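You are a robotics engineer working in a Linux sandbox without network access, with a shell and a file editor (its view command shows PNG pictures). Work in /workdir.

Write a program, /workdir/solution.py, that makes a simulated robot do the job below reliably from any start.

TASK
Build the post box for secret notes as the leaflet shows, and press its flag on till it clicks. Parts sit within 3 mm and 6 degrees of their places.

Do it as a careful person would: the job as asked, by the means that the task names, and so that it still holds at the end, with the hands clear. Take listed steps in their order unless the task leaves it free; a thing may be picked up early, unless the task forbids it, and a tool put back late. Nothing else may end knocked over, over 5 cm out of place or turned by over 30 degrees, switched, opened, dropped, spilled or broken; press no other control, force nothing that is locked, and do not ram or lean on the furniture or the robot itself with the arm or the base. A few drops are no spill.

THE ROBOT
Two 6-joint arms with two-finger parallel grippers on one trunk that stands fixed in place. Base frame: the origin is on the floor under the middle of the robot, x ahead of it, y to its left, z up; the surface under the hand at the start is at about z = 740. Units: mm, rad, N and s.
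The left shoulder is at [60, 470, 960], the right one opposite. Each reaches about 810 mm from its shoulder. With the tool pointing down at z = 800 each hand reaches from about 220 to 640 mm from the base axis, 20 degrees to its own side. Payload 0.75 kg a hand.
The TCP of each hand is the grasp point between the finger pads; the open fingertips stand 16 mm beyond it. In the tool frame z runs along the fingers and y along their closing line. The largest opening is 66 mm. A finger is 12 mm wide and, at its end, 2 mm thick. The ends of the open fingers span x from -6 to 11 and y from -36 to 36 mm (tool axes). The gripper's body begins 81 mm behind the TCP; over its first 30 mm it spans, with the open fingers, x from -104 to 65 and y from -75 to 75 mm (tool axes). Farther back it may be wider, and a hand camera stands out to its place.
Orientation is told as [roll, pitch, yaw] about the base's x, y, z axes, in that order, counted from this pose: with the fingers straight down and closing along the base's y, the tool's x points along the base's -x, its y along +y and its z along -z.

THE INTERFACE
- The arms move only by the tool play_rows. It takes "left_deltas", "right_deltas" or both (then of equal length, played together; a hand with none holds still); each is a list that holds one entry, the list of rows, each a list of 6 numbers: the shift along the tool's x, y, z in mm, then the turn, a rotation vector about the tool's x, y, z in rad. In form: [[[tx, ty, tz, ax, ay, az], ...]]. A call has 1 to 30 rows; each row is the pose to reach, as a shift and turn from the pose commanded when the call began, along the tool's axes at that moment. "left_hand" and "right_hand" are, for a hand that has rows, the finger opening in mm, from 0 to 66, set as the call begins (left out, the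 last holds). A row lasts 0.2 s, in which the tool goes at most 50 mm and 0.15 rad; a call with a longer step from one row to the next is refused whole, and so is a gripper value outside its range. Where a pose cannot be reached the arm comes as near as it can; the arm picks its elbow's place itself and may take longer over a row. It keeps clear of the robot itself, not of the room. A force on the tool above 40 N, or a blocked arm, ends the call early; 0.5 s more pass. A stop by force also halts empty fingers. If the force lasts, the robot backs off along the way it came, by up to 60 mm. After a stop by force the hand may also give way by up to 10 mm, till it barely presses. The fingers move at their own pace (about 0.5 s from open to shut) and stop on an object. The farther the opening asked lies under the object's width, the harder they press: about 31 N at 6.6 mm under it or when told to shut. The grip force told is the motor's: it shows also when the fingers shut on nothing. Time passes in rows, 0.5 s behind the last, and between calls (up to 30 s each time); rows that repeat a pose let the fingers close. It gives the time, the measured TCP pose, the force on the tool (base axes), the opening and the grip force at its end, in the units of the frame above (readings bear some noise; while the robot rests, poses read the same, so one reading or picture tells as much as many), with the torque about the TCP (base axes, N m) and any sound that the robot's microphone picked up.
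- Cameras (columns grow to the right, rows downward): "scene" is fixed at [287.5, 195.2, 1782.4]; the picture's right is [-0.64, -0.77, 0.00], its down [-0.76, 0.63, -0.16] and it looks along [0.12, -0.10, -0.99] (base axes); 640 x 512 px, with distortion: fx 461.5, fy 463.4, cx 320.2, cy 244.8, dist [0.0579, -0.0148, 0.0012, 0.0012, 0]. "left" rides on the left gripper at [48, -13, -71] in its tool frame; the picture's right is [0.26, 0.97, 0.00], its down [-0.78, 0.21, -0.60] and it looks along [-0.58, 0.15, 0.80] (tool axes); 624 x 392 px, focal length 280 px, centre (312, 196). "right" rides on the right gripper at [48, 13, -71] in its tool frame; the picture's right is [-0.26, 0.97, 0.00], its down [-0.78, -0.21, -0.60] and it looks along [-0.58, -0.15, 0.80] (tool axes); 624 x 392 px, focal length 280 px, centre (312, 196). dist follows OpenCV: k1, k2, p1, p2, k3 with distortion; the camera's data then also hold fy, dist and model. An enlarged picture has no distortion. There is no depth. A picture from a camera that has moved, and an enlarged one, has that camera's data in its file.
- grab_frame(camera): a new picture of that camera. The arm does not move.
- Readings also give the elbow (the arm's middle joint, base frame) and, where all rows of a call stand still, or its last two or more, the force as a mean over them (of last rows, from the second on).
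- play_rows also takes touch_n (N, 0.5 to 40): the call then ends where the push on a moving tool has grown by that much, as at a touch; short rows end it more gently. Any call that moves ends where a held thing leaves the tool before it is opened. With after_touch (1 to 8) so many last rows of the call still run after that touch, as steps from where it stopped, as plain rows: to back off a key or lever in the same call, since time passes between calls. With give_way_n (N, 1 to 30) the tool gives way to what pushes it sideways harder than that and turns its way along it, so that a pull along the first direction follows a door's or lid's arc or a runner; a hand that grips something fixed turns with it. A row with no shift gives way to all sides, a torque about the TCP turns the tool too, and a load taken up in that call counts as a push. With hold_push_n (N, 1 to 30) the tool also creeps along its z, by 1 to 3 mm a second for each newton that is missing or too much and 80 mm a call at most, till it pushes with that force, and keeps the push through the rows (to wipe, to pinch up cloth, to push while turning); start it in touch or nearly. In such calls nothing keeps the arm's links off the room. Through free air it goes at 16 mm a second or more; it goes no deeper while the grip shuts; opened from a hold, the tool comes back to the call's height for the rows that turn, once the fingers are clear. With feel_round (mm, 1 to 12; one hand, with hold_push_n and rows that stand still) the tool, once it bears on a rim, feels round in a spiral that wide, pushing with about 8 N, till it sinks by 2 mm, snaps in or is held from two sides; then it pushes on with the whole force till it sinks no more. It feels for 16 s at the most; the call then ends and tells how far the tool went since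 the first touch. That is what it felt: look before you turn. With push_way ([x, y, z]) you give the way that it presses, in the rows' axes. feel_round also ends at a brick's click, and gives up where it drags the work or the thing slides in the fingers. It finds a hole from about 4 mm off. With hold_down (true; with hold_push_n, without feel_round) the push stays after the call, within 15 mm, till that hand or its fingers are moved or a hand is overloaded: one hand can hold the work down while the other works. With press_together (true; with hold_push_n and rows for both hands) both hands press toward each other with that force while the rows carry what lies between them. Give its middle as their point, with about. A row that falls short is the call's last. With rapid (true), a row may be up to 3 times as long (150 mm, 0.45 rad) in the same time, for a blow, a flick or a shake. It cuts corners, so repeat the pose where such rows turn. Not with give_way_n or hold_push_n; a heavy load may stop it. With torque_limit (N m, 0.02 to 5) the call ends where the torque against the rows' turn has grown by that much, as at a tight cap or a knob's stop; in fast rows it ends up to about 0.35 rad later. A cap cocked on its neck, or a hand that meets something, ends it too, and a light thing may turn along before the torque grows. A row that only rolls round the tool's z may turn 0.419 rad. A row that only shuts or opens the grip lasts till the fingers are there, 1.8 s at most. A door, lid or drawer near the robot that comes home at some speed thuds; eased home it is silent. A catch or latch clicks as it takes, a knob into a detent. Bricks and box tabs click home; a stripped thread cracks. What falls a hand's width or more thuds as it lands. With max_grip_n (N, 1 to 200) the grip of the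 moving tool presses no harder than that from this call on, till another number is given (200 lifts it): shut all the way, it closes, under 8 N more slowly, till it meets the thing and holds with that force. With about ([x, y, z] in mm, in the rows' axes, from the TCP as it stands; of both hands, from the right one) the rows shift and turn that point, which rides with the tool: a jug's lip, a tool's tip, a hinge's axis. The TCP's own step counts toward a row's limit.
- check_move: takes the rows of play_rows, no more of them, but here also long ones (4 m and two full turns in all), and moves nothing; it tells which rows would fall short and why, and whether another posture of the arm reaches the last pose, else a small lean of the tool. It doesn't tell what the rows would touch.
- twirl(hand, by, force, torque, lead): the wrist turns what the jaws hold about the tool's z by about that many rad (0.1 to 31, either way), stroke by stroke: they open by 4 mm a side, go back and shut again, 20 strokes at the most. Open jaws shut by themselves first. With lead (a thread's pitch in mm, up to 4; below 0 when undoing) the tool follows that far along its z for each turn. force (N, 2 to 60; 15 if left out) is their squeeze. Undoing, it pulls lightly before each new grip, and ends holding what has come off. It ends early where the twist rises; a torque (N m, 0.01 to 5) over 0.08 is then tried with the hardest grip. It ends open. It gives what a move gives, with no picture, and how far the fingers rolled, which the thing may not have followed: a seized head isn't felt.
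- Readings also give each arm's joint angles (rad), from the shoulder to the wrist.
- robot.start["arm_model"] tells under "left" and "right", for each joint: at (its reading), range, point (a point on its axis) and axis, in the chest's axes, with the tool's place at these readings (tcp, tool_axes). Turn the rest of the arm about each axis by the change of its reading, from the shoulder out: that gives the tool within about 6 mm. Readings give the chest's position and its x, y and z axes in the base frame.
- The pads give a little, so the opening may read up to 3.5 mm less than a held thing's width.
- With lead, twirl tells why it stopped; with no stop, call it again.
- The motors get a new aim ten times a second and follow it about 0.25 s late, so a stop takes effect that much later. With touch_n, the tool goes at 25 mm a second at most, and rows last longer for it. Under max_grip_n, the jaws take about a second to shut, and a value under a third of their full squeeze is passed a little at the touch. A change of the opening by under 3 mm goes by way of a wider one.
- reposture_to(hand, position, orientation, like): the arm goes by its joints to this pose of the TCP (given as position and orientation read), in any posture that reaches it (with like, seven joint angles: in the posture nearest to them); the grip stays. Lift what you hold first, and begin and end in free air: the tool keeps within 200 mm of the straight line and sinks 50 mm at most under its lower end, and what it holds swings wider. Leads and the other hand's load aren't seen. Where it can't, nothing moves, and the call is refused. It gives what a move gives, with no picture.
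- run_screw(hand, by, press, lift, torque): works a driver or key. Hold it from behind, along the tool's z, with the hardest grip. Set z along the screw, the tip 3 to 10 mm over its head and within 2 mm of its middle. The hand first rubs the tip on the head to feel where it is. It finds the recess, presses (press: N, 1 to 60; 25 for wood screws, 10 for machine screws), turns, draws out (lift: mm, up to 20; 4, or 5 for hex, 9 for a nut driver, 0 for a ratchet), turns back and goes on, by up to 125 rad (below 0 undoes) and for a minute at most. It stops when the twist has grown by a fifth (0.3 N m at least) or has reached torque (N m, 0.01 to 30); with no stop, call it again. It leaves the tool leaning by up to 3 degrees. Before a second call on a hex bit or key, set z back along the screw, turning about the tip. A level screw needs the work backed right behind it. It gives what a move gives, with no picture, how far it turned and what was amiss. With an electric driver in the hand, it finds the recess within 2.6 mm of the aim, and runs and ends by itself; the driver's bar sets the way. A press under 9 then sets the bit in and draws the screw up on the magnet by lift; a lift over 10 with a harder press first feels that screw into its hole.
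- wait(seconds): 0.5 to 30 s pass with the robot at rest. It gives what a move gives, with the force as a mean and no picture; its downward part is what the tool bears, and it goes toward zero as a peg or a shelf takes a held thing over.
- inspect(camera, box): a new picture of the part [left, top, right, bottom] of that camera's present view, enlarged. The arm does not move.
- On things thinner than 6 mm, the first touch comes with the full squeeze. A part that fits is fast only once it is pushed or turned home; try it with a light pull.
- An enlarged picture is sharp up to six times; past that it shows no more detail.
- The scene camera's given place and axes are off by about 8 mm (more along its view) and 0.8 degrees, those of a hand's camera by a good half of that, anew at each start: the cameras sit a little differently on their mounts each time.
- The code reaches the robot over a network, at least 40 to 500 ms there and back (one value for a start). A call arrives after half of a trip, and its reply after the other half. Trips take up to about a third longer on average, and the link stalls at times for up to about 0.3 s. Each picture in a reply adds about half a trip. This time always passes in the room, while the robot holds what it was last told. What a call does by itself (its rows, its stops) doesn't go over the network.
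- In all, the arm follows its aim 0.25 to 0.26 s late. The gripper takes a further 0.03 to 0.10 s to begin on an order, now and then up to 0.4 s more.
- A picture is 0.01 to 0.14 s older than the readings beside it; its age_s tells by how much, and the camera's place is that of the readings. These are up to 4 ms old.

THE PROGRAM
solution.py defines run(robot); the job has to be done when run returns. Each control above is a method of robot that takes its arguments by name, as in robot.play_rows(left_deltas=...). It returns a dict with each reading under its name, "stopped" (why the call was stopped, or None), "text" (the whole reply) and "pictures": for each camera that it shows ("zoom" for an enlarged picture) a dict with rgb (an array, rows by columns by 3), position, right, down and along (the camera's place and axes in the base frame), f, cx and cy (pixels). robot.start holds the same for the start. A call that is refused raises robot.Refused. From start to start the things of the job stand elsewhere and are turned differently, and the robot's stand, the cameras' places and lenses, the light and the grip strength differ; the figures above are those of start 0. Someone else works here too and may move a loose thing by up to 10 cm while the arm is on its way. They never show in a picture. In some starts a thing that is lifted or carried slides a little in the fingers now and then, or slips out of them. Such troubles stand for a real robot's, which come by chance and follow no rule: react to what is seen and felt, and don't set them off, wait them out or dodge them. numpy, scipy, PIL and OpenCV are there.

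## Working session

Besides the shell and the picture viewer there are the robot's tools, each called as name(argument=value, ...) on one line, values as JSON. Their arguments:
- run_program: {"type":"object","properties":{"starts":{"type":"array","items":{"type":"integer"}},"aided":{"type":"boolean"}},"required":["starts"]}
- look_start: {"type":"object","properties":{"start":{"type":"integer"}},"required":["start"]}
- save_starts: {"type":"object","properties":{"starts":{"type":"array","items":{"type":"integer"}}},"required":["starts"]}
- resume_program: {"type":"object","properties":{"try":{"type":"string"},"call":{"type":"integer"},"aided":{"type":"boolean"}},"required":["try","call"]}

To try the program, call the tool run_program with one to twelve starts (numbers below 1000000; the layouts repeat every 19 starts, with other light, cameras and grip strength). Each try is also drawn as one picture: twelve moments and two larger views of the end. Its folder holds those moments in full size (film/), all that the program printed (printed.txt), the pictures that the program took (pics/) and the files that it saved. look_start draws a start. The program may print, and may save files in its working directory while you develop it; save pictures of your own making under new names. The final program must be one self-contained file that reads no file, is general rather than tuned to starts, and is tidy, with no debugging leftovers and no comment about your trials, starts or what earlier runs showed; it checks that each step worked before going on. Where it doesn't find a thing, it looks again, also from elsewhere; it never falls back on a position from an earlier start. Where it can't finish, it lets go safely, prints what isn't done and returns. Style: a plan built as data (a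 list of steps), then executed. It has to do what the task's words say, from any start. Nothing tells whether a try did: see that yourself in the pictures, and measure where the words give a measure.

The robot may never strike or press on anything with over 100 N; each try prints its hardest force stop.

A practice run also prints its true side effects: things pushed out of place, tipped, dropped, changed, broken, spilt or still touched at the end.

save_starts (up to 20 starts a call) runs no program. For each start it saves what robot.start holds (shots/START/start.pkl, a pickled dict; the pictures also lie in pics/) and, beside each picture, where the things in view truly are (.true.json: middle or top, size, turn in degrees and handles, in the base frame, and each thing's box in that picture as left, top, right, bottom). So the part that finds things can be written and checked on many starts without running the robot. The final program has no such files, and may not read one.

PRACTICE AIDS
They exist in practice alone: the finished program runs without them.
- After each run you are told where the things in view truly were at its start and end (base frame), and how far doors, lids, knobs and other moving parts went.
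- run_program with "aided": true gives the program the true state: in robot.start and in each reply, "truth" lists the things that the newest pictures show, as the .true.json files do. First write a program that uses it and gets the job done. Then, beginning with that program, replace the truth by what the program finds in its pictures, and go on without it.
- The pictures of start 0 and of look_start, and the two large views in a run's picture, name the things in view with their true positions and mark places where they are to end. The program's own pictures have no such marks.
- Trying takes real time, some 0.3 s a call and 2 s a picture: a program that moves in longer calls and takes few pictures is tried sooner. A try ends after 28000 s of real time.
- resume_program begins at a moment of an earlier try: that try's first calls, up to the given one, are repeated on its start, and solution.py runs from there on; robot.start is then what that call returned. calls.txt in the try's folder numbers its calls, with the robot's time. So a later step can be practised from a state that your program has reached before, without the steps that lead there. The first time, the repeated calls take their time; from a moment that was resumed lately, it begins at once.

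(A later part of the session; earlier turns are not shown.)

```bash
cd /workdir; ls; ls dev dev/src runs | head -100; wc -l dev/src/*.py dev/*.py
```

```text
dev
pics
runs
shots
solution.py
start0
dev:
__pycache__
a.png
b.png
build.py
c.png
col.py
d.png
dbg.py
dv.py
e.png
ex0.py
ex1.py
ex2.py
ex3.py
ex4.py
ex5.py
ex6.py
ex7.py
ex8.py
fing.py
fing2.py
fk1.py
fk2.py
lay.py
layouts.pkl
lg.sh
m.py
m0.png
m1.png
m2.png
m3.png
m4.png
meas.py
meas2.py
mont.py
p.py
pl.py
plot.py
sol.py
src
vis.py
xl.py

dev/src:
10_geometry.py
20_shapes.py
30_vision.py
40_arm.py
50_plan.py
60_table.py
80_job.py

runs:
002_start1
003_start6
004_start6
005_start6
006_start6
007_start25
007_start6
008_start6
009_start6
010_start6
011_start1
011_start3
011_start6
012_start3
012_start6
013_start6
014_start6
015_start6
016_start6
017_start6
018_start6
019_start6
020_start6
021_start6
022_start6
023_start6
024_start6
025_start6
026_start6
026_start9
027_start6
028_start9
029_start9
030_start9
031_start9
032_start11
032_start16
032_start18
032_start9
   124 dev/src/10_geometry.py
   213 dev/src/20_shapes.py
   285 dev/src/30_vision.py
   273 dev/src/40_arm.py
   129 dev/src/50_plan.py
   151 dev/src/60_table.py
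   298 dev/src/80_job.py
     5 dev/build.py
    20 dev/col.py
    22 dev/dbg.py
    74 dev/dv.py
    41 dev/ex0.py
    14 dev/ex1.py
    84 dev/ex2.py
    16 dev/ex3.py
    21 dev/ex4.py
    21 dev/ex5.py
     9 dev/ex6.py
     6 dev/ex7.py
    11 dev/ex8.py
    50 dev/fing.py
    33 dev/fing2.py
    44 dev/fk1.py
    36 dev/fk2.py
    31 dev/lay.py
    18 dev/m.py
    64 dev/meas.py
    30 dev/meas2.py
    12 dev/mont.py
    12 dev/p.py
    38 dev/pl.py
     7 dev/plot.py
  1473 dev/sol.py
    82 dev/vis.py
    57 dev/xl.py
  3804 total
```

```bash
cd /workdir; cat dev/src/10_geometry.py dev/src/20_shapes.py
```

```text
"""Builds the note post box: base, four posts, four walls, roof and flag.

Every part is located by fitting its edges in the pictures. One hand carries a
part while the other hand's camera watches it go in. Units: mm, rad, N, s.
"""
import copy
import functools
import itertools
import math

import cv2
import numpy as np
from numpy.linalg import inv, norm
from scipy.ndimage import gaussian_filter1d
from scipy.optimize import least_squares
from scipy.spatial.transform import Rotation

TABLE = 740.0
UP = np.array([0.0, 0.0, 1.0])
DOWNWARD = np.diag([-1.0, 1.0, -1.0])  # tool axes at orientation [0, 0, 0]
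QUARTER = np.pi / 2


class Trouble(Exception):
    """A step did not work out."""


# ---------------------------------------------------------------- geometry

def unit(v):
    v = np.asarray(v, float)
    return v / np.maximum(norm(v, axis=-1, keepdims=True), 1e-12)


def skew(v):
    return np.array([[0, -v[2], v[1]], [v[2], 0, -v[0]], [-v[1], v[0], 0.0]])


def turn(vector):
    """The rotation matrix of a rotation vector."""
    angle = max(float(np.sqrt(np.dot(vector, vector))), 1e-12)
    k = skew(np.asarray(vector) / angle)
    return np.eye(3) + np.sin(angle) * k + (1 - np.cos(angle)) * k @ k


def rotvec(rotation):
    axis = np.array([rotation[2, 1] - rotation[1, 2], rotation[0, 2] - rotation[2, 0], rotation[1, 0] - rotation[0, 1]])
    sine, cosine = math.sqrt(axis @ axis) / 2, (rotation.trace() - 1) / 2
    if cosine < -0.9:
        return Rotation.from_matrix(rotation).as_rotvec()
    return axis * (math.atan2(sine, cosine) / max(2 * sine, 1e-12))


def spin(angle):
    c, s = math.cos(angle), math.sin(angle)
    return np.array([[c, -s, 0], [s, c, 0], [0, 0, 1.0]])


def pitch(angle):
    c, s = math.cos(angle), math.sin(angle)
    return np.array([[c, 0, s], [0, 1.0, 0], [-s, 0, c]])


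def pose(position=(0, 0, 0), rotation=np.eye(3)):
    result = np.eye(4)
    result[:3, :3], result[:3, 3] = rotation, position
    return result


def upright(x, y, yaw, z=TABLE):
    return pose((x, y, z), spin(yaw))


def yaw_of(frame):
    return np.arctan2(frame[1, 0] - frame[0, 1], frame[0, 0] + frame[1, 1])


def tilt_of(frame):
    return np.arccos(np.clip(frame[2, 2], -1, 1))


def wrap(angle, period=2 * np.pi):
    return (angle + period / 2) % period - period / 2


def apply(frame, points):
    return np.asarray(points, float) @ frame[:3, :3].T + frame[:3, 3]


def shifted(frame, offset):
    return pose(frame[:3, 3] + offset, frame[:3, :3])


def nudged(frame, twist):
    """The frame moved by a shift and a turn about its own origin, in base axes."""
    return pose(frame[:3, 3] + twist[:3], turn(twist[3:]) @ frame[:3, :3])


def difference(frame, other):
    """The twist that takes the other frame to this one."""
    return np.r_[frame[:3, 3] - other[:3, 3], rotvec(frame[:3, :3] @ other[:3, :3].T)]


def line(start, end, step=25.0):
    """Frames along the straight way from start to end, without the start."""
    twist = difference(end, start)
    count = int(max(norm(twist[:3]), 300 * norm(twist[3:])) / step) + 1
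    return [nudged(start, twist * (i + 1) / count) for i in range(count)]


def about(point, vector):
    """A turn about a point."""
    rotation = turn(vector)
    return pose(point - rotation @ point, rotation)


def rectangle(half_x, half_y, x=0.0, y=0.0):
    return [(x - half_x, y - half_y), (x + half_x, y - half_y),
            (x + half_x, y + half_y), (x - half_x, y + half_y)]


def grid(*axes):
    return np.array(list(itertools.product(*axes)), float)


# ---------------------------------------------------------------- the parts

WOOD, RED, BLUE, YELLOW, WHITE, BLACK, GREEN = range(7)
ON_EDGE = np.array([[0, 0, 1.0], [1, 0, 0], [0, 1, 0]])  # stands a drawn outline up in the y-z plane


class Shape:
    """Sample points on a part's edges, and the boxes that fill it."""

    def __init__(self, colour):
        self.colour = colour
        self.samples, self.boxes, self.edges = [], [], 0

    def edge(self, start, end, face_a, face_b, radius=0.0, colour=None):
        """An edge between two faces; with no faces, one flank of a cylinder."""
        start, end = np.array(start, float), np.array(end, float)
        length = norm(end - start)
        margin = min(1.5 / length, 0.35)
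        for share in np.linspace(margin, 1 - margin, int(np.clip(length / 3, 2, 20))):
            self.samples.append(np.r_[start + (end - start) * share, (end - start) / length, face_a, face_b,
                                      radius, self.colour if colour is None else colour, self.edges])
        self.edges += 1

    def prism(self, outline, low, high, radius=0.0, axes=np.eye(3), ends=(-1, 1), sides=True, colour=None):
        corners = np.c_[np.array(outline, float), np.zeros(len(outline))]
        along = unit(np.roll(corners, -1, 0) - corners)
        outward = np.cross(along, UP)
        for i, j in zip(range(len(corners)), np.roll(range(len(corners)), -1)):
            edges = [(corners[i] + UP * z, corners[j] + UP * z, UP * end, outward[i])
                     for end, z in ((-1, low), (1, high)) if end in ends]
            if sides and np.cross(along[i], along[j])[2] > 0:
                edges.append((corners[j] + UP * low, corners[j] + UP * high, outward[i], outward[j]))
            for edge in edges:
                self.edge(*(np.array(edge) @ axes.T), radius, colour)

    def cylinder(self, size, low, high, radius, ends=(-1, 1), colour=None):
        colour = self.colour if colour is None else colour
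        count = 28 if size > 5 else 12
        for end in ends:
            for i in range(count):
                out = turn(UP * 2 * np.pi * i / count)[:, 0]
                self.samples.append(np.r_[out * size + UP * (high if end > 0 else low), np.cross(UP, out),
                                          UP * end, out, radius, colour, self.edges + 4 * i // count])
            self.edges += 4
        for flank in (-size, size):
            self.edge(UP * low, UP * high, 0 * UP, 0 * UP, flank, colour)
        for x, y in ((0.92, 0.38), (0.71, 0.71), (0.38, 0.92)):
            self.box((-x * size, -y * size, low), (x * size, y * size, high))

    def box(self, low, high):
        self.boxes.append((low, high))

    def finish(self):
        table = np.array(self.samples)
        self.points, self.tangents, self.face_a, self.face_b = (table[:, i:i + 3] for i in (0, 3, 6, 9))
        self.radii, self.colours, self.edge_of = table[:, 12], table[:, 13].astype(int), table[:, 14].astype(int)
        self.boxes = np.array(self.boxes, float).reshape(-1, 2, 3)
        low, high = self.points.min(0), self.points.max(0)
        self.corners = grid(*zip(low, high))
        self.middle, self.radius = (low + high) / 2, norm(high - low) / 2
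        self.sparse = self.points[np.unique(np.round(self.points / 7), axis=0, return_index=True)[1]]
        return self

    def outline(self, eye):
        """The edge points as seen from the eye: place, whether it shows, whether
        it is a silhouette, and the direction away from the part."""
        sight = unit(eye - self.points)
        a, b = (self.face_a * sight).sum(1), (self.face_b * sight).sum(1)
        flank = ~self.face_a.any(1)
        bisector = self.face_a + self.face_b
        away = unit(np.cross(self.tangents, sight))
        away *= np.sign(np.where(flank, self.radii, (away * bisector).sum(1)))[:, None]
        silhouette = flank | (a * b < 0)
        core = self.points - bisector * (self.radii / (1 + (self.face_a * self.face_b).sum(1)))[:, None]
        points = core + np.abs(self.radii)[:, None] * np.where(silhouette[:, None], away, unit(bisector))
        shows = (flank | (np.maximum(a, b) > 0.08)) & ~self.hides(points, eye, -0.45)
        return points, shows, silhouette, away

    def hides(self, points, eye, margin):
        """Which of the points this shape covers from the eye."""
        rays = (eye - points)[:, None]
        rays = np.where(np.abs(rays) < 1e-9, 1e-9, rays)
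        near = (self.boxes[:, 0] - margin - points[:, None]) / rays
        far = (self.boxes[:, 1] + margin - points[:, None]) / rays
        enter, leave = np.minimum(near, far).max(2), np.maximum(near, far).min(2)
        return ((enter < leave) & (leave * norm(rays, axis=2) > 1.5) & (leave < 1)).any(1)

    def distance(self, points):
        """How far each point is from the solid."""
        beyond = np.maximum(self.boxes[:, 0] - points[:, None], points[:, None] - self.boxes[:, 1])
        return norm(np.maximum(beyond, 0), axis=2).min(1)


# Each part's origin is the middle of its underside.
BASE_TOP, SOCKET_FLOOR, SOCKET_PLACE, SOCKET_HALF = 20.0, 6.0, 42.0, 10.3
POST_HEIGHT, WALL_HEIGHT, PLUG_HEIGHT, KNOB_TOP, PEG_TOP = 90.0, 75.0, 6.0, 41.0, 50.0
RACK_SLOTS = ((-57.0, RED), (-19.0, BLUE), (19.0, YELLOW), (57.0, BLUE))


def base_shape():
    shape = Shape(WOOD)
    shape.prism(rectangle(62, 62), 0, BASE_TOP)
    inner, outer = SOCKET_PLACE - SOCKET_HALF, SOCKET_PLACE + SOCKET_HALF
    for x, y in rectangle(SOCKET_PLACE, SOCKET_PLACE):
        shape.prism(rectangle(SOCKET_HALF, SOCKET_HALF, x, y)[::-1], SOCKET_FLOOR, BASE_TOP, ends=(1,), sides=False)
    for low, high in ((-62, -outer), (-inner, inner), (outer, 62)):
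        shape.box((low, -62, 0), (high, 62, BASE_TOP))
        shape.box((-62, low, 0), (62, high, BASE_TOP))
    return shape.finish()


def post_shape():
    """A post with its grooves facing +x and +y."""
    shape, g = Shape(WOOD), 2.3
    shape.prism([(-10, -10), (10, -10), (10, -g), (5, -g), (5, g), (10, g), (10, 10), (g, 10), (g, 5), (-g, 5),
                 (-g, 10), (-10, 10)], 0, POST_HEIGHT, 0.9)
    for low, high in (((-10, -10), (10, -g)), ((-10, -10), (-g, 10)), ((-10, -10), (5, 5)), ((g, g), (10, 10))):
        shape.box((*low, 0), (*high, POST_HEIGHT))
    return shape.finish()


def wall_shape(colour):
    """A wall in the y-z plane."""
    shape, w, h, c = Shape(colour), 36.5, WALL_HEIGHT, 3.0
    shape.prism([(c - w, 0), (w - c, 0), (w, c), (w, h - c), (w - c, h), (c - w, h), (-w, h - c), (-w, c)],
                -2, 2, 0.2, ON_EDGE, sides=False)
    shape.box((-2, -w, c), (2, w, h - c))
    shape.box((-2, c - w, 0), (2, w - c, h))
    return shape.finish()


def rack_shape():
    shape = Shape(WHITE)
    shape.prism(rectangle(75, 48), 0, 18)
    shape.box((-75, -48, 0), (75, 48, 18))
    return shape.finish()


def roof_shape():
    shape, a, b = Shape(RED), 39.0, 31.0
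    shape.prism(rectangle(58, 58), PLUG_HEIGHT, PLUG_HEIGHT + 4, 0.8)
    shape.box((-58, -58, PLUG_HEIGHT), (58, 58, PLUG_HEIGHT + 4))
    for half, top in ((45, 14), (32, 18), (18, 22)):
        shape.box((-half, -half, PLUG_HEIGHT), (half, half, top))
    shape.box((-a, -b, 0), (a, b, PLUG_HEIGHT))
    shape.box((-b, -a, 0), (b, a, PLUG_HEIGHT))
    shape.cylinder(11, 24, KNOB_TOP, 0.8, colour=WOOD)
    shape.cylinder(3, KNOB_TOP, PEG_TOP, 1.0, ends=(1,), colour=WOOD)
    return shape.finish()


def flag_shape():
    """The flag with its pennant toward +y."""
    shape = Shape(WHITE)
    shape.cylinder(9, 0, 16, 0.8)
    shape.cylinder(2, 16, 55, 0, ends=())
    shape.prism([(2, 40), (26, 48), (2, 56)], -0.5, 0.5, 0, ON_EDGE, sides=False, colour=YELLOW)
    shape.box((-0.5, 0, 44), (0.5, 14, 52))
    return shape.finish()


def block_shape(boxes):
    """A shape that only takes up room."""
    shape = Shape(BLACK)
    shape.boxes = np.array(boxes, float)
    shape.points = shape.sparse = shape.corners = np.vstack([grid(*zip(low, high)) for low, high in shape.boxes])
    shape.middle = shape.points.mean(0)
    shape.radius = norm(shape.points - shape.middle, axis=1).max()
    return shape


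@functools.cache
def hand_shape(opening):
    """The boxes that hold the gripper, in tool axes."""
    boxes = [((-28, -77, -111), (28, 77, -72)), ((25, -30, -98), (68, 30, -60)),
             ((-106, -30, -150), (-25, 30, -84)), ((-36, -40, -240), (36, 40, -111))]
    for low, high, back, front, thick in (
            (12, 17, -4, 7.5, 3.5), (7, 12, -6, 9, 6), (-3, 7, -9, 12, 10), (-15, -3, -12, 15, 15),
            (-30, -15, -17, 19, 21), (-42, -30, -23, 24, 27), (-81, -42, -28, 28, 34)):
        boxes += [((back, opening / 2, low), (front, opening / 2 + thick, high)),
                  ((back, -opening / 2 - thick, low), (front, -opening / 2, high))]
    return block_shape(boxes)


SHAPES = {"base": base_shape(), "post": post_shape(), "rack": rack_shape(), "roof": roof_shape(),
          "flag": flag_shape(), "red wall": wall_shape(RED), "blue wall": wall_shape(BLUE),
          "yellow wall": wall_shape(YELLOW)}


class Body:
    """Something with a pose in the base frame: a part or a camera."""

    def __init__(self, kind, frame, shape=None):
        self.kind, self.frame = kind, frame
        self.shape = shape or SHAPES.get(kind)
        self.holder, self.seat = None, None  # the base or rack that it sits in, and its pose on that

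    @property
    def position(self):
        return self.frame[:3, 3]

    @property
    def middle(self):
        return apply(self.frame, self.shape.middle)

    @property
    def corners(self):
        return apply(self.frame, self.shape.corners)



PLATFORM = Body("platform", np.eye(4), block_shape([((-200, -700, TABLE), (195, 700, TABLE + 95))]))
```

```bash
cd /workdir; cat dev/src/30_vision.py dev/src/40_arm.py
```

```text
# ---------------------------------------------------------------- seeing

def chroma(rgb):
    logs = np.log(rgb + 8.0)
    return logs[..., 0] - logs[..., 1], logs[..., 2] - logs[..., 1]


def colour_cast(rgb):
    """How a camera tints its pictures, judged by the green table."""
    a, b = chroma(rgb.astype(np.float32))
    table = (a < -0.07) & (b < -0.05) & (a + b < -0.2) & (rgb[..., 1] > 60)
    if table.mean() < 0.03:
        return np.array([0.01, -0.06])
    return np.array([np.median(a[table]) + 0.22, np.median(b[table]) + 0.15])


class View:
    """A picture without distortion, and the camera that took it."""

    def __init__(self, picture, camera, cast):
        self.camera, self.f = camera, picture["f"]
        self.centre = np.array([picture["cx"], picture["cy"]]) - 0.5
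        self.rgb = picture["rgb"].astype(np.float32)
        self.size = np.array(self.rgb.shape[1::-1])
        smooth = cv2.GaussianBlur(self.rgb, (0, 0), 0.8)
        a, b = chroma(smooth)
        a, b, light = a - cast[0], b - cast[1], smooth.max(2)
        hue, strength = np.degrees(np.arctan2(-b, a)), np.hypot(a, b)
        robot = (light < 24) | ((light < 62) & (strength < 0.27))
        self.masks = np.array([
            (hue > 28) & (hue < 108) & (strength > 0.14) & ~robot,
            (np.abs(hue) < 28) & (strength > 0.3) & ~robot,
            (hue > -165) & (hue < -60) & (strength > 0.15) & ~robot,
            (hue > 66) & (hue < 112) & (strength > 0.42) & ~robot,
            (strength < 0.2) & (light > 62),
            robot,
            ((hue > 112) | (hue < -165)) & (strength > 0.12) & ~robot])
        thick = cv2.morphologyEx(robot.astype(np.uint8), cv2.MORPH_OPEN, np.ones((5, 5), np.uint8))
        self.covered = cv2.dilate(thick, np.ones((7, 7), np.uint8)) > 0
        self.edge_maps = {}

    def project(self, points):
        local = apply(inv(self.camera.frame), points)
        return local[..., :2] / np.maximum(local[..., 2:], 1.0) * self.f + self.centre

    def ray(self, pixels):
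        flat = (np.asarray(pixels, float) - self.centre) / self.f
        return unit(np.concatenate([flat, np.ones_like(flat[..., :1])], -1)) @ self.camera.frame[:3, :3].T

    def at_height(self, pixels, z):
        ray = self.ray(pixels)
        return self.camera.position + ray * (z - self.camera.position[2]) / np.minimum(ray[..., 2:], -1e-3)

    def scale(self, point):
        """Pixels to the millimetre at a point."""
        return self.f / max(apply(inv(self.camera.frame), point)[2], 1.0)

    def inside(self, pixels, margin=3):
        return ((pixels > margin) & (pixels < self.size - 1 - margin)).all(-1)

    def index(self, pixels):
        whole = np.clip(np.round(pixels), 0, self.size - 1).astype(int)
        return whole[..., 1], whole[..., 0]

    def sample(self, pixels):
        pixels = pixels.astype(np.float32)
        return cv2.remap(self.rgb, pixels[..., 0], pixels[..., 1], cv2.INTER_LINEAR, borderMode=cv2.BORDER_REPLICATE)

    def edge_map(self, colour, step):
        """For eight directions, how much each spot of the picture shrunk by step
        looks like an edge beside this colour."""
        if (colour, step) not in self.edge_maps:
            def shrink(image):
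                return cv2.resize(image.astype(np.float32), None, fx=1 / step, fy=1 / step,
                                  interpolation=cv2.INTER_AREA)
            logs = cv2.GaussianBlur(np.log(shrink(self.rgb) + 25), (0, 0), 1.1)
            gx, gy = cv2.Sobel(logs, -1, 1, 0) / 8, cv2.Sobel(logs, -1, 0, 1) / 8
            near = cv2.dilate(shrink(self.masks[colour]), np.ones((3, 3), np.uint8))
            unknown = shrink(self.covered) > 0.5
            maps = []
            for angle in np.arange(8) * np.pi / 8:
                c, s = np.cos(angle), np.sin(angle)
                across, along = norm(gx * c + gy * s, axis=2), norm(gy * c - gx * s, axis=2)
                maps.append(np.where(unknown, 0.3, near * (0.15 + 0.85 * np.clip((across - along) / 0.07, 0, 1))))
            self.edge_maps[colour, step] = np.array(maps, np.float32)
        return self.edge_maps[colour, step]


class Contour:
    """The edge points of a body that should show in a view."""

    def __init__(self, view, body, others=(), frame=None):
        frame = body.frame if frame is None else frame
        shape, eye = body.shape, view.camera.position
        points, shows, silhouette, away = shape.outline(apply(inv(frame), eye))
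        world = apply(frame, points)
        for other in others:
            if other is not body and shows.any():
                back = inv(other.frame)
                shows[shows] = ~other.shape.hides(apply(back, world[shows]), apply(back, eye), 0.3)
        pixels = view.project(world)
        along = view.project(apply(frame, points + 0.1 * shape.tangents)) - pixels
        shows &= norm(along, axis=1) > 0.02 * view.scale(world.mean(0))
        normals = unit(along[:, ::-1] * (1, -1))
        normals *= np.where(((view.project(apply(frame, points + 0.1 * away)) - pixels) * normals).sum(1) < 0,
                            -1, 1)[:, None]
        self.points, self.pixels, self.normals = points[shows], pixels[shows], normals[shows]
        self.silhouette, self.colours, self.edges = silhouette[shows], shape.colours[shows], shape.edge_of[shows]


class Match:
    """Where the picture's edges lie beside a body's contour, within reach pixels."""

    def __init__(self, view, body, others, reach, shift=(0, 0)):
        self.view, self.body = view, body
        contour = Contour(view, body, others)
        contour.pixels = contour.pixels + shift
        free = view.inside(contour.pixels) & ~view.covered[view.index(contour.pixels)]
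        self.expected = int(free.sum())
        pixels, normals = contour.pixels[free], contour.normals[free]
        offsets, found = self.search(pixels, normals, contour.colours[free], contour.silhouette[free], reach)
        self.points, self.normals = contour.points[free][found], normals[found]
        self.targets = (pixels + offsets[:, None] * normals)[found]
        self.offsets, self.edges = offsets[found], contour.edges[free][found]
        self.scale = view.scale(body.middle)

    def search(self, pixels, normals, colours, silhouette, reach):
        view, rows = self.view, np.arange(len(pixels))
        if not len(pixels):
            return np.zeros(0), np.zeros(0, bool)
        steps = np.arange(-np.ceil(reach) - 4, np.ceil(reach) + 4.1, 0.5)
        line = pixels[:, None] + steps[None, :, None] * normals[:, None]
        along = (normals[:, ::-1] * (1, -1))[:, None]
        profile = sum(view.sample(line + k * along) for k in (-1.5, -0.5, 0.5, 1.5)) / 4
        slope = 2 * norm(gaussian_filter1d(profile, 1.6, axis=1, order=1), axis=2)
        contrast = slope / (gaussian_filter1d(profile.mean(2), 2.5, axis=1) + 25)
        own = view.masks[(colours[:, None], *view.index(line))]
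        inner = np.roll(own, 3, 1) | np.roll(own, 5, 1)
        outer = np.roll(own, -3, 1) | np.roll(own, -5, 1)
        peak = (slope >= np.roll(slope, 1, 1)) & (slope > np.roll(slope, -1, 1)) & (np.abs(steps) <= reach)
        peak &= (inner | (outer & ~silhouette[:, None])) & (contrast > 0.022) & ~view.covered[view.index(line)]
        merit = peak * np.minimum(contrast, 0.25) ** 0.7 * np.exp(-(steps / reach) ** 2)
        best = np.clip(merit.argmax(1), 1, len(steps) - 2)
        a, b, c = slope[rows, best - 1], slope[rows, best], slope[rows, best + 1]
        fraction = np.clip(0.5 * (a - c) / np.minimum(a - 2 * b + c, -1e-9), -0.5, 0.5)
        return steps[best] + 0.5 * fraction, merit[rows, best] > 0

    @property
    def agreeing(self):
        return int((np.abs(self.offsets) < 0.7 + 0.15 * self.scale).sum())


class Prior:
    """What is known of a body's pose beforehand: in the base frame, or on an anchor body.
    The spreads of shift and turn hold at a pivot, a frame on the body, and along its axes."""

    def __init__(self, body, shift, twist, anchor=None, frame=None, pivot=np.eye(4)):
        self.body, self.anchor, self.pivot = body, anchor, pivot
        self.frame = body.frame if frame is None else frame
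        self.spread = np.r_[np.ones(3) * shift, np.ones(3) * twist]


def standing(body, shift=20.0, twist=0.3):
    """The prior of a thing that stands on the table."""
    return Prior(body, (shift, shift, 0.1), (0.001, 0.001, twist),
                 frame=upright(*body.position[:2], yaw_of(body.frame)))


class Fit:
    """Moves the bodies and cameras that have priors till the bodies' edges lie on the pictures' edges.
    Groups of bodies are first sought, each as a whole, up to search mm from their places."""

    def __init__(self, views, bodies, priors, others=(), reaches=(6, 4, 3, 2, 2), groups=(), search=0.0):
        self.free = list(dict.fromkeys(prior.body for prior in priors))
        others = list(dict.fromkeys([*bodies, *others]))
        if search:
            self.matches = []
            for view, group in itertools.product(views, groups):
                contours = [Contour(view, body, others) for body in group]
                shift, merit = slide(view, contours, search * view.scale(group[0].middle))
                if merit > 0.08:
                    self.matches += [Match(view, body, others, 6, shift) for body in group]
            for softness in (500, 60, 20):
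                self.step(priors, softness)
        for reach in reaches:
            self.matches = [Match(view, body, others, reach) for view in views for body in bodies]
            for _ in range(2):
                self.step(priors, reach)
        self.matches = [Match(view, body, others, 3) for view in views for body in bodies]

    def columns(self, body):
        start = 6 * self.free.index(body)
        return slice(start, start + 6)

    def step(self, priors, reach):
        size = 6 * len(self.free)
        blocks, errors = [], []
        for match in self.matches:
            view, body = match.view, match.body
            world = apply(body.frame, match.points)
            local = apply(inv(view.camera.frame), world)
            error = ((view.project(world) - match.targets) * match.normals).sum(1)
            slope = np.c_[match.normals, -(match.normals * local[:, :2]).sum(1) / local[:, 2]]
            slope = (slope * view.f / local[:, 2:]) @ view.camera.frame[:3, :3].T
            block = np.zeros((len(error), size))
            for mover, sign in ((body, 1), (view.camera, -1)):
                if mover in self.free:
                    block[:, self.columns(mover)] = sign * np.c_[slope, np.cross(world - mover.position, slope)]
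            noise = 0.5 + 0.15 * match.scale
            weight = 1 / noise / np.sqrt(1 + (error / max(0.3 * reach, 0.4 * noise)) ** 2) ** 1.5
            blocks.append(block * weight[:, None])
            errors.append(error * weight)
        for prior in priors:
            wanted = (prior.anchor.frame @ prior.frame if prior.anchor else prior.frame) @ prior.pivot
            weight = np.kron(np.eye(2), wanted[:3, :3].T) / prior.spread[:, None]
            block = np.zeros((6, size))
            for mover, sign in ((prior.body, 1), (prior.anchor, -1)):
                if mover in self.free:
                    carry = np.eye(6)
                    carry[:3, 3:] = -skew(wanted[:3, 3] - mover.position)
                    block[:, self.columns(mover)] = sign * weight @ carry
            blocks.append(block)
            errors.append(weight @ difference(prior.body.frame @ prior.pivot, wanted))
        system = np.vstack(blocks)
        self.covariance = inv(system.T @ system)
        change = -self.covariance @ system.T @ np.concatenate(errors)
        for body in self.free:
            body.frame = nudged(body.frame, change[self.columns(body)])

    def support(self, bodies=None, view=None):
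        """The share of the expected edge points that the pictures bear out."""
        chosen = [m for m in self.matches if (bodies is None or m.body in bodies) and view in (None, m.view)]
        return sum(m.agreeing for m in chosen) / (sum(m.expected for m in chosen) + 8)


def slide(view, contours, reach):
    """The shift in pixels, up to reach, that lays contours best on the picture's edges, and its merit."""
    step = int(np.clip(round(reach / 22), 1, 4))
    span = int(reach / step) + 1
    total, count = np.zeros((2 * span + 1, 2 * span + 1), np.float32), 0
    for contour in contours:
        directions = np.round(np.arctan2(contour.normals[:, 1], contour.normals[:, 0]) * 8 / np.pi).astype(int) % 8
        spots = np.round((contour.pixels + 0.5) / step - 0.5).astype(int)
        for (x, y), direction, colour in zip(spots, directions, contour.colours):
            layer = view.edge_map(colour, step)[direction]
            left, top = max(x - span, 0), max(y - span, 0)
            right, bottom = min(x + span + 1, layer.shape[1]), min(y + span + 1, layer.shape[0])
            if left < right and top < bottom:
                total[top - y + span:bottom - y + span, left - x + span:right - x + span] += \
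                    layer[top:bottom, left:right] - 0.3
                count += 1
    offsets = np.arange(-span, span + 1)
    total = total / max(count, 20) - 0.04 * (offsets[:, None] ** 2 + offsets ** 2) / span ** 2
    y, x = np.unravel_index(total.argmax(), total.shape)
    return np.array([offsets[x], offsets[y]]) * step, float(total[y, x])


def aim_camera(view, bodies, others, reach, rolls=(0.0,), ranges=(0.0,)):
    """Turns the view's camera so that the bodies fall on their pictures, up to reach mm away."""
    camera, first = view.camera, view.camera.frame
    middle = np.mean([body.middle for body in bodies], 0)
    sight, best = middle - camera.position, None
    for roll, farther in itertools.product(rolls, ranges):
        camera.frame = nudged(first, np.r_[-sight * farther, unit(sight) * roll])
        shift, merit = slide(view, [Contour(view, body, others) for body in bodies], reach * view.scale(middle))
        if best is None or merit > best[0]:
            seen = view.ray(view.project(middle) + shift)
            best = merit, nudged(camera.frame, np.r_[0, 0, 0, np.cross(seen, unit(middle - camera.position))])
    camera.frame = best[1]


def place_body(view, body, others, guesses, reach, level=False):
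    """Each guessed pose slid, up to reach mm, onto the body's picture; the best come first.
    With level it slides at its height, else across the line of sight."""
    ranked = []
    for guess in guesses:
        middle = apply(guess, body.shape.middle)
        shift, merit = slide(view, [Contour(view, body, others, guess)], reach * view.scale(middle))
        pixel = view.project(middle) + shift
        moved = view.at_height(pixel, middle[2]) if level else \
            view.camera.position + view.ray(pixel) * norm(middle - view.camera.position)
        ranked.append((merit, shifted(guess, moved - middle)))
    return [frame for _, frame in sorted(ranked, key=lambda entry: -entry[0])]


# ---------------------------------------------------------------- the arms

UPPER_ARM, ELBOW_BEND, FOREARM, HAND = 305.85, 0.196, 300.0, 199.75
REACH = 596.0  # how far the wrist may go from the shoulder
OPEN = 66


def picture_frame(picture):
    axes = np.array([picture["right"], picture["down"], picture["along"]]).T
    return pose(picture["position"], Rotation.from_matrix(axes).as_matrix())


class Arm:
    """One arm. Its frames are true ones: the readings corrected by the calibration."""

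    def __init__(self, robot, name):
        self.robot, self.name = robot, name
        start, model = robot.start, robot.start["arm_model"][name]
        self.side = 1 if name == "left" else -1
        self.signs = np.array([-self.side, 1, 1, -self.side, 1, -self.side])
        self.shoulder = np.add(model["point"][1], start["chest position"])
        self.limits = np.delete(np.array(model["range"]), 2, 0) + (0.08, -0.08)
        self.offsets = np.zeros(6)
        self.read(start)
        self.given = start["pictures"][name]
        self.given_mount = inv(self.tool) @ picture_frame(self.given)
        self.mount = self.given_mount
        self.cast = colour_cast(self.given["rgb"])
        self.sag = np.array([0, 22, 11, 0, 0, 0]) / 1000  # how far each joint rests from its command
        self.play_of = np.array([5, 14, 9, 2.5, 2, 4]) / 1000  # and how far friction holds it back
        self.command = None
        self.opening, self.load, self.grip, self.grasp = OPEN, None, None, None
        self.sight = self.mount  # the camera's mount as the last close look showed it

    # kinematics

    def forward(self, q):
        upper, fore = q[1] + ELBOW_BEND, q[1] + q[2]
        out = UPPER_ARM * math.sin(upper) + FOREARM * math.sin(fore)
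        wrist = self.shoulder + (out * math.cos(q[0]), out * math.sin(q[0]),
                                 UPPER_ARM * math.cos(upper) + FOREARM * math.cos(fore))
        rotation = spin(q[0]) @ pitch(fore) @ spin(q[3]) @ pitch(q[4]) @ spin(q[5])
        return pose(wrist + HAND * rotation[:, 2], rotation)

    def wrist(self, frame):
        """Where the wrist is from the shoulder."""
        return frame[:3, 3] - HAND * frame[:3, 2] - self.shoulder

    def inverse(self, frame):
        x, y, z = self.wrist(frame)
        out, far = math.hypot(x, y), min(math.sqrt(x * x + y * y + z * z), UPPER_ARM + FOREARM - 0.5)
        upper = math.atan2(out, z) - math.acos((UPPER_ARM ** 2 + far ** 2 - FOREARM ** 2) / (2 * UPPER_ARM * far))
        fore = math.atan2(out - UPPER_ARM * math.sin(upper), z - UPPER_ARM * math.cos(upper))
        waist = math.atan2(y, x)
        r = (spin(waist) @ pitch(fore)).T @ frame[:3, :3]
        return np.array([waist, upper - ELBOW_BEND, fore - upper + ELBOW_BEND, math.atan2(r[1, 2], r[0, 2]),
                         math.acos(min(r[2, 2], 1)), math.atan2(r[2, 1], -r[2, 0])])

    def reaches(self, frame, margin=0.0):
        if not 230 < norm(self.wrist(frame)) < REACH - margin:
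            return False
        q = self.inverse(frame) - self.offsets
        spare = np.minimum(q - self.limits[:, 0], self.limits[:, 1] - q)
        return spare.min() > margin / 100 and q[4] > 0.3 and abs(q[3]) < 1.7

    def read(self, reply):
        """Takes in a reply; the joint readings are refined by the finer position reading."""
        q = np.delete(reply[self.name + "_joint angles"], 2) * self.signs
        place = self.forward(q)[:3, 3]
        slopes = np.array([self.forward(q + step)[:3, 3] - place for step in np.eye(6) * 1e-4]).T * 1e4
        gain = slopes.T @ inv(slopes @ slopes.T + np.eye(3) * 200 ** 2 / 4)
        self.q = q + gain @ (reply[self.name + "_position"] - place)
        self.width = reply[self.name + "_gripper_width"]
        self.force = np.array(reply[self.name + "_contact_force"])

    @property
    def tool(self):
        return self.forward(self.q + self.offsets)

    @property
    def camera(self):
        return self.tool @ self.mount

    # motion

    def took(self, reply):
        self.read(reply)
        if self.load:
            self.load.frame = self.tool @ self.grip
        return reply

    def anchor(self):
        """Makes the commanded pose known again, hardly moving the arm."""
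        self.aim, self.ways, self.trim = self.q, np.zeros(6), np.zeros(6)
        self.command = self.forward(self.q - self.sag)
        self.took(self.robot.reposture_to(
            hand=self.name, position=self.command[:3, 3].tolist(), like=np.insert(self.q * self.signs, 2, 0).tolist(),
            orientation=Rotation.from_matrix(self.command[:3, :3] @ DOWNWARD).as_euler("xyz").tolist()))

    def commands(self, frames):
        """The poses to command so that the joints, which trail behind by their friction, run through the frames."""
        result, last = [], self.command
        for frame in frames:
            goal = self.inverse(frame) - self.offsets
            self.ways = np.clip(self.ways + (goal - self.aim) / 0.004, -1, 1)
            self.aim = goal
            command = self.forward(goal - self.sag + self.ways * self.play_of + self.trim)
            result += line(last, command, 44)
            last = command
        return result

    def play(self, commands, opening=None, **options):
        """Plays commanded poses; tells why the motion was stopped, if it was."""
        if opening is not None:
            self.opening = options[self.name + "_hand"] = opening
        for first in range(0, len(commands), 30):
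            rows = [inv(self.command) @ command for command in commands[first:first + 30]]
            options[self.name + "_deltas"] = [[[*map(float, row[:3, 3]), *map(float, rotvec(row[:3, :3]))]
                                               for row in rows]]
            self.command = self.command @ rows[-1]
            reply = self.took(self.robot.play_rows(**options))
            if reply["stopped"] or "out of reach" in reply["text"]:
                self.anchor()
            if reply["stopped"]:
                return reply["stopped"]
        return None

    def follow(self, frames, free=True, **options):
        """Runs through true frames. In free air it learns how far the joints trail."""
        if self.command is None:
            self.anchor()
        if free:
            self.aim, self.ways, self.trim = self.q, np.zeros(6), np.zeros(6)
        before = self.q
        stopped = self.play(self.commands(frames), **options)
        if free and not stopped:
            error = np.clip(self.q - self.aim, -0.015, 0.015)
            self.sag = self.sag + error * np.where(np.abs(self.q - before) > 0.1, 0.5, 0.25)
            self.play_of = np.clip(self.play_of - 0.15 * error * self.ways, 0, 0.025)
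        return stopped

    def move(self, frame, step=25.0, **options):
        return self.follow(line(self.tool, frame, step), **options)

    def settle(self, frame, tolerance, tip=(0, 0, 0), tries=8):
        """Corrects till a point on the tool is within tolerance (mm along x, y, z) of where the frame puts it."""
        for _ in range(tries):
            if (np.abs(apply(self.tool, tip) - apply(frame, tip)) < tolerance).all():
                return True
            self.follow([frame])
        return False

    def plumb(self, rise, step, **options):
        """Goes on straight up or down from the last aim, keeping the trim."""
        aim = self.forward(self.aim + self.offsets)
        return self.follow(line(aim, shifted(aim, UP * rise), step), False, **options)

    def sink(self, frame, tip, step=0.35):
        """Goes down to the frame slowly, and so evenly. The wrist, whose joints stick least, is trimmed
        so that a point on the tool comes over, and turns like, its place in that frame."""
        tip, q = pose(tip), self.q + self.offsets
        slopes = np.array([difference(self.forward(q + step) @ tip, self.tool @ tip) for step in np.eye(6)[3:] * 1e-4])
        error = difference(frame @ tip, self.tool @ tip)
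        change = np.linalg.solve(slopes.T[[0, 1, 5]] * 1e4, error[[0, 1, 5]])
        self.trim[3:] = np.clip(self.trim[3:] + change * (0.7, 0.5, 0.7), -0.035, 0.035)
        return self.plumb(min(error[2], -0.7), step)

    def fingers(self, opening, **options):
        self.play([self.command] * 4, opening, **options)

    # seeing

    def picture(self, points=None, margin=10.0):
        """A view from the hand's camera, enlarged on the points if any are given."""
        picture = take_picture(self.robot, self.name, self.given, self.camera, points, margin)
        return View(picture, Body("camera", self.camera), self.cast)

    def viewpoint(self, target, distance, azimuth, elevation, above=0.26):
        """The tool frame at which the camera sees the target over the fingertips, looking toward azimuth."""
        axes = spin(azimuth) @ pitch(elevation + above) @ np.array([[0, 0, 1.0], [-1, 0, 0], [0, -1, 0]])
        eye = target - distance * (spin(azimuth) @ pitch(elevation))[:, 0]
        return pose(eye, axes) @ inv(self.mount)

    def body(self, frame=None):
        return Body("hand", self.tool if frame is None else frame, hand_shape(round(self.width)))

    # travel

    def lowest(self, frame):
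        points = apply(frame, hand_shape(self.opening).points)
        if self.load:
            points = np.vstack([points, apply(frame @ self.grip, self.load.shape.corners)])
        return points[:, 2].min()

    def raised(self, frame, floor):
        """The frame lifted till hand and load clear the floor, and drawn in till the arm reaches it."""
        frame = shifted(frame, UP * max(floor - self.lowest(frame), 0))
        wrist = self.wrist(frame)
        out, most = norm(wrist[:2]), math.sqrt(max((REACH - 4) ** 2 - wrist[2] ** 2, 1))
        return shifted(frame, wrist * (1, 1, 0) * (np.clip(out, min(220, most), most) / out - 1))

    def route(self, goal, floor):
        """Up over the floor, across, and down to the goal."""
        start, end = self.raised(self.tool, floor), self.raised(goal, floor)
        q_start, q_end = self.inverse(start), self.inverse(end)
        count = int(max(norm(end[:3, 3] - start[:3, 3]) / 35, np.abs(q_end - q_start)[3:].max() / 0.11)) + 1
        across = []
        for share in np.arange(1, count + 1) / count:
            frame = self.forward(q_start + share * (q_end - q_start))
            wrist = self.wrist(start) + share * (self.wrist(end) - self.wrist(start))
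            across.append(self.raised(shifted(frame, wrist - self.wrist(frame)), floor))
        return line(self.tool, start) + across + line(end, goal, 20)


def take_picture(robot, name, given, camera, points, margin):
    """A camera's whole picture, or the part of it that shows the points with a margin in mm."""
    if points is None:
        return robot.grab_frame(camera=name)["pictures"][name]
    local = apply(inv(camera), points)
    depth = np.maximum(local[:, 2:], 20.0)
    flat, size = local[:, :2] / depth, np.array(given["rgb"].shape[1::-1])
    bulge = 1 + given.get("dist", [0])[0] * np.minimum((flat ** 2).sum(1, keepdims=True), 1)
    pixels, border = flat * bulge * given["f"] + (given["cx"], given["cy"]), margin * given["f"] / depth
    low, high = np.clip((pixels - border).min(0), 0, size), np.clip((pixels + border).max(0), 0, size)
    span = size * np.clip(((high - low) / size).max(), 1 / 6, 1)
    corner = np.clip((low + high - span) / 2, 0, size - span)
    return robot.inspect(camera=name, box=[int(round(v)) for v in (*corner, *(corner + span))])["pictures"]["zoom"]


class Sighting:
    """Where a hand's camera stood in one picture of a thing that rests on the table."""

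    def __init__(self, arm, body, fit, view):
        self.arm, self.body, self.q = arm, body, arm.q.copy()
        self.assumed, self.camera = body.frame, view.camera.frame
        columns = fit.columns(view.camera)
        slack = np.diag([0.6, 0.6, 0.6, 0.003, 0.003, 0.003]) ** 2
        self.weight = np.linalg.cholesky(inv(4 * fit.covariance[columns, columns] + slack)).T


def calibrate(arms, sightings):
    """Finds the joints' offsets, the cameras' mounts and the sighted things' places. Gives each sighting's misfit."""
    bodies = list(dict.fromkeys(sighting.body for sighting in sightings))
    first = [np.r_[body.position[:2], yaw_of(body.frame)] for body in bodies]
    arm_spread = np.r_[0.02, 0.02, 0.02, 0.05, 0.05, 0.05, 6.0, 6.0, 6.0, 0.006, 0.006, 0.006]
    spread = np.concatenate([arm_spread] * len(arms) + [(15.0, 15.0, 0.1)] * len(bodies))

    def misfits(scaled):
        values = scaled * spread
        for arm, own in zip(arms, values[:12 * len(arms)].reshape(-1, 12)):
            arm.offsets, arm.mount = own[:6], nudged(arm.given_mount, own[6:])
        for body, place, change in zip(bodies, first, values[12 * len(arms):].reshape(-1, 3)):
            body.frame = upright(*(place + change))
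        return np.array([s.weight @ difference(
            s.assumed @ inv(s.body.frame) @ s.arm.forward(s.q + s.arm.offsets) @ s.arm.mount, s.camera)
            for s in sightings])

    solution = least_squares(lambda scaled: np.r_[misfits(scaled).ravel(), scaled], np.zeros(len(spread)),
                             loss="soft_l1", f_scale=2.0, max_nfev=25)
    return norm(misfits(solution.x), axis=1)


def clearance(frame, opening, bodies):
    """How near a hand at this frame comes to the table and the bodies."""
    hand, back = hand_shape(opening), inv(frame)
    corners = apply(frame, hand.points)
    gaps = [corners[:, 2].min() - TABLE]
    for body in bodies:
        if hand.distance(apply(back, body.middle[None]))[0] < body.shape.radius + 30:
            gaps.append(hand.distance(apply(back @ body.frame, body.shape.sparse)).min())
            gaps.append(body.shape.distance(apply(inv(body.frame), corners)).min())
    return min(gaps)
```

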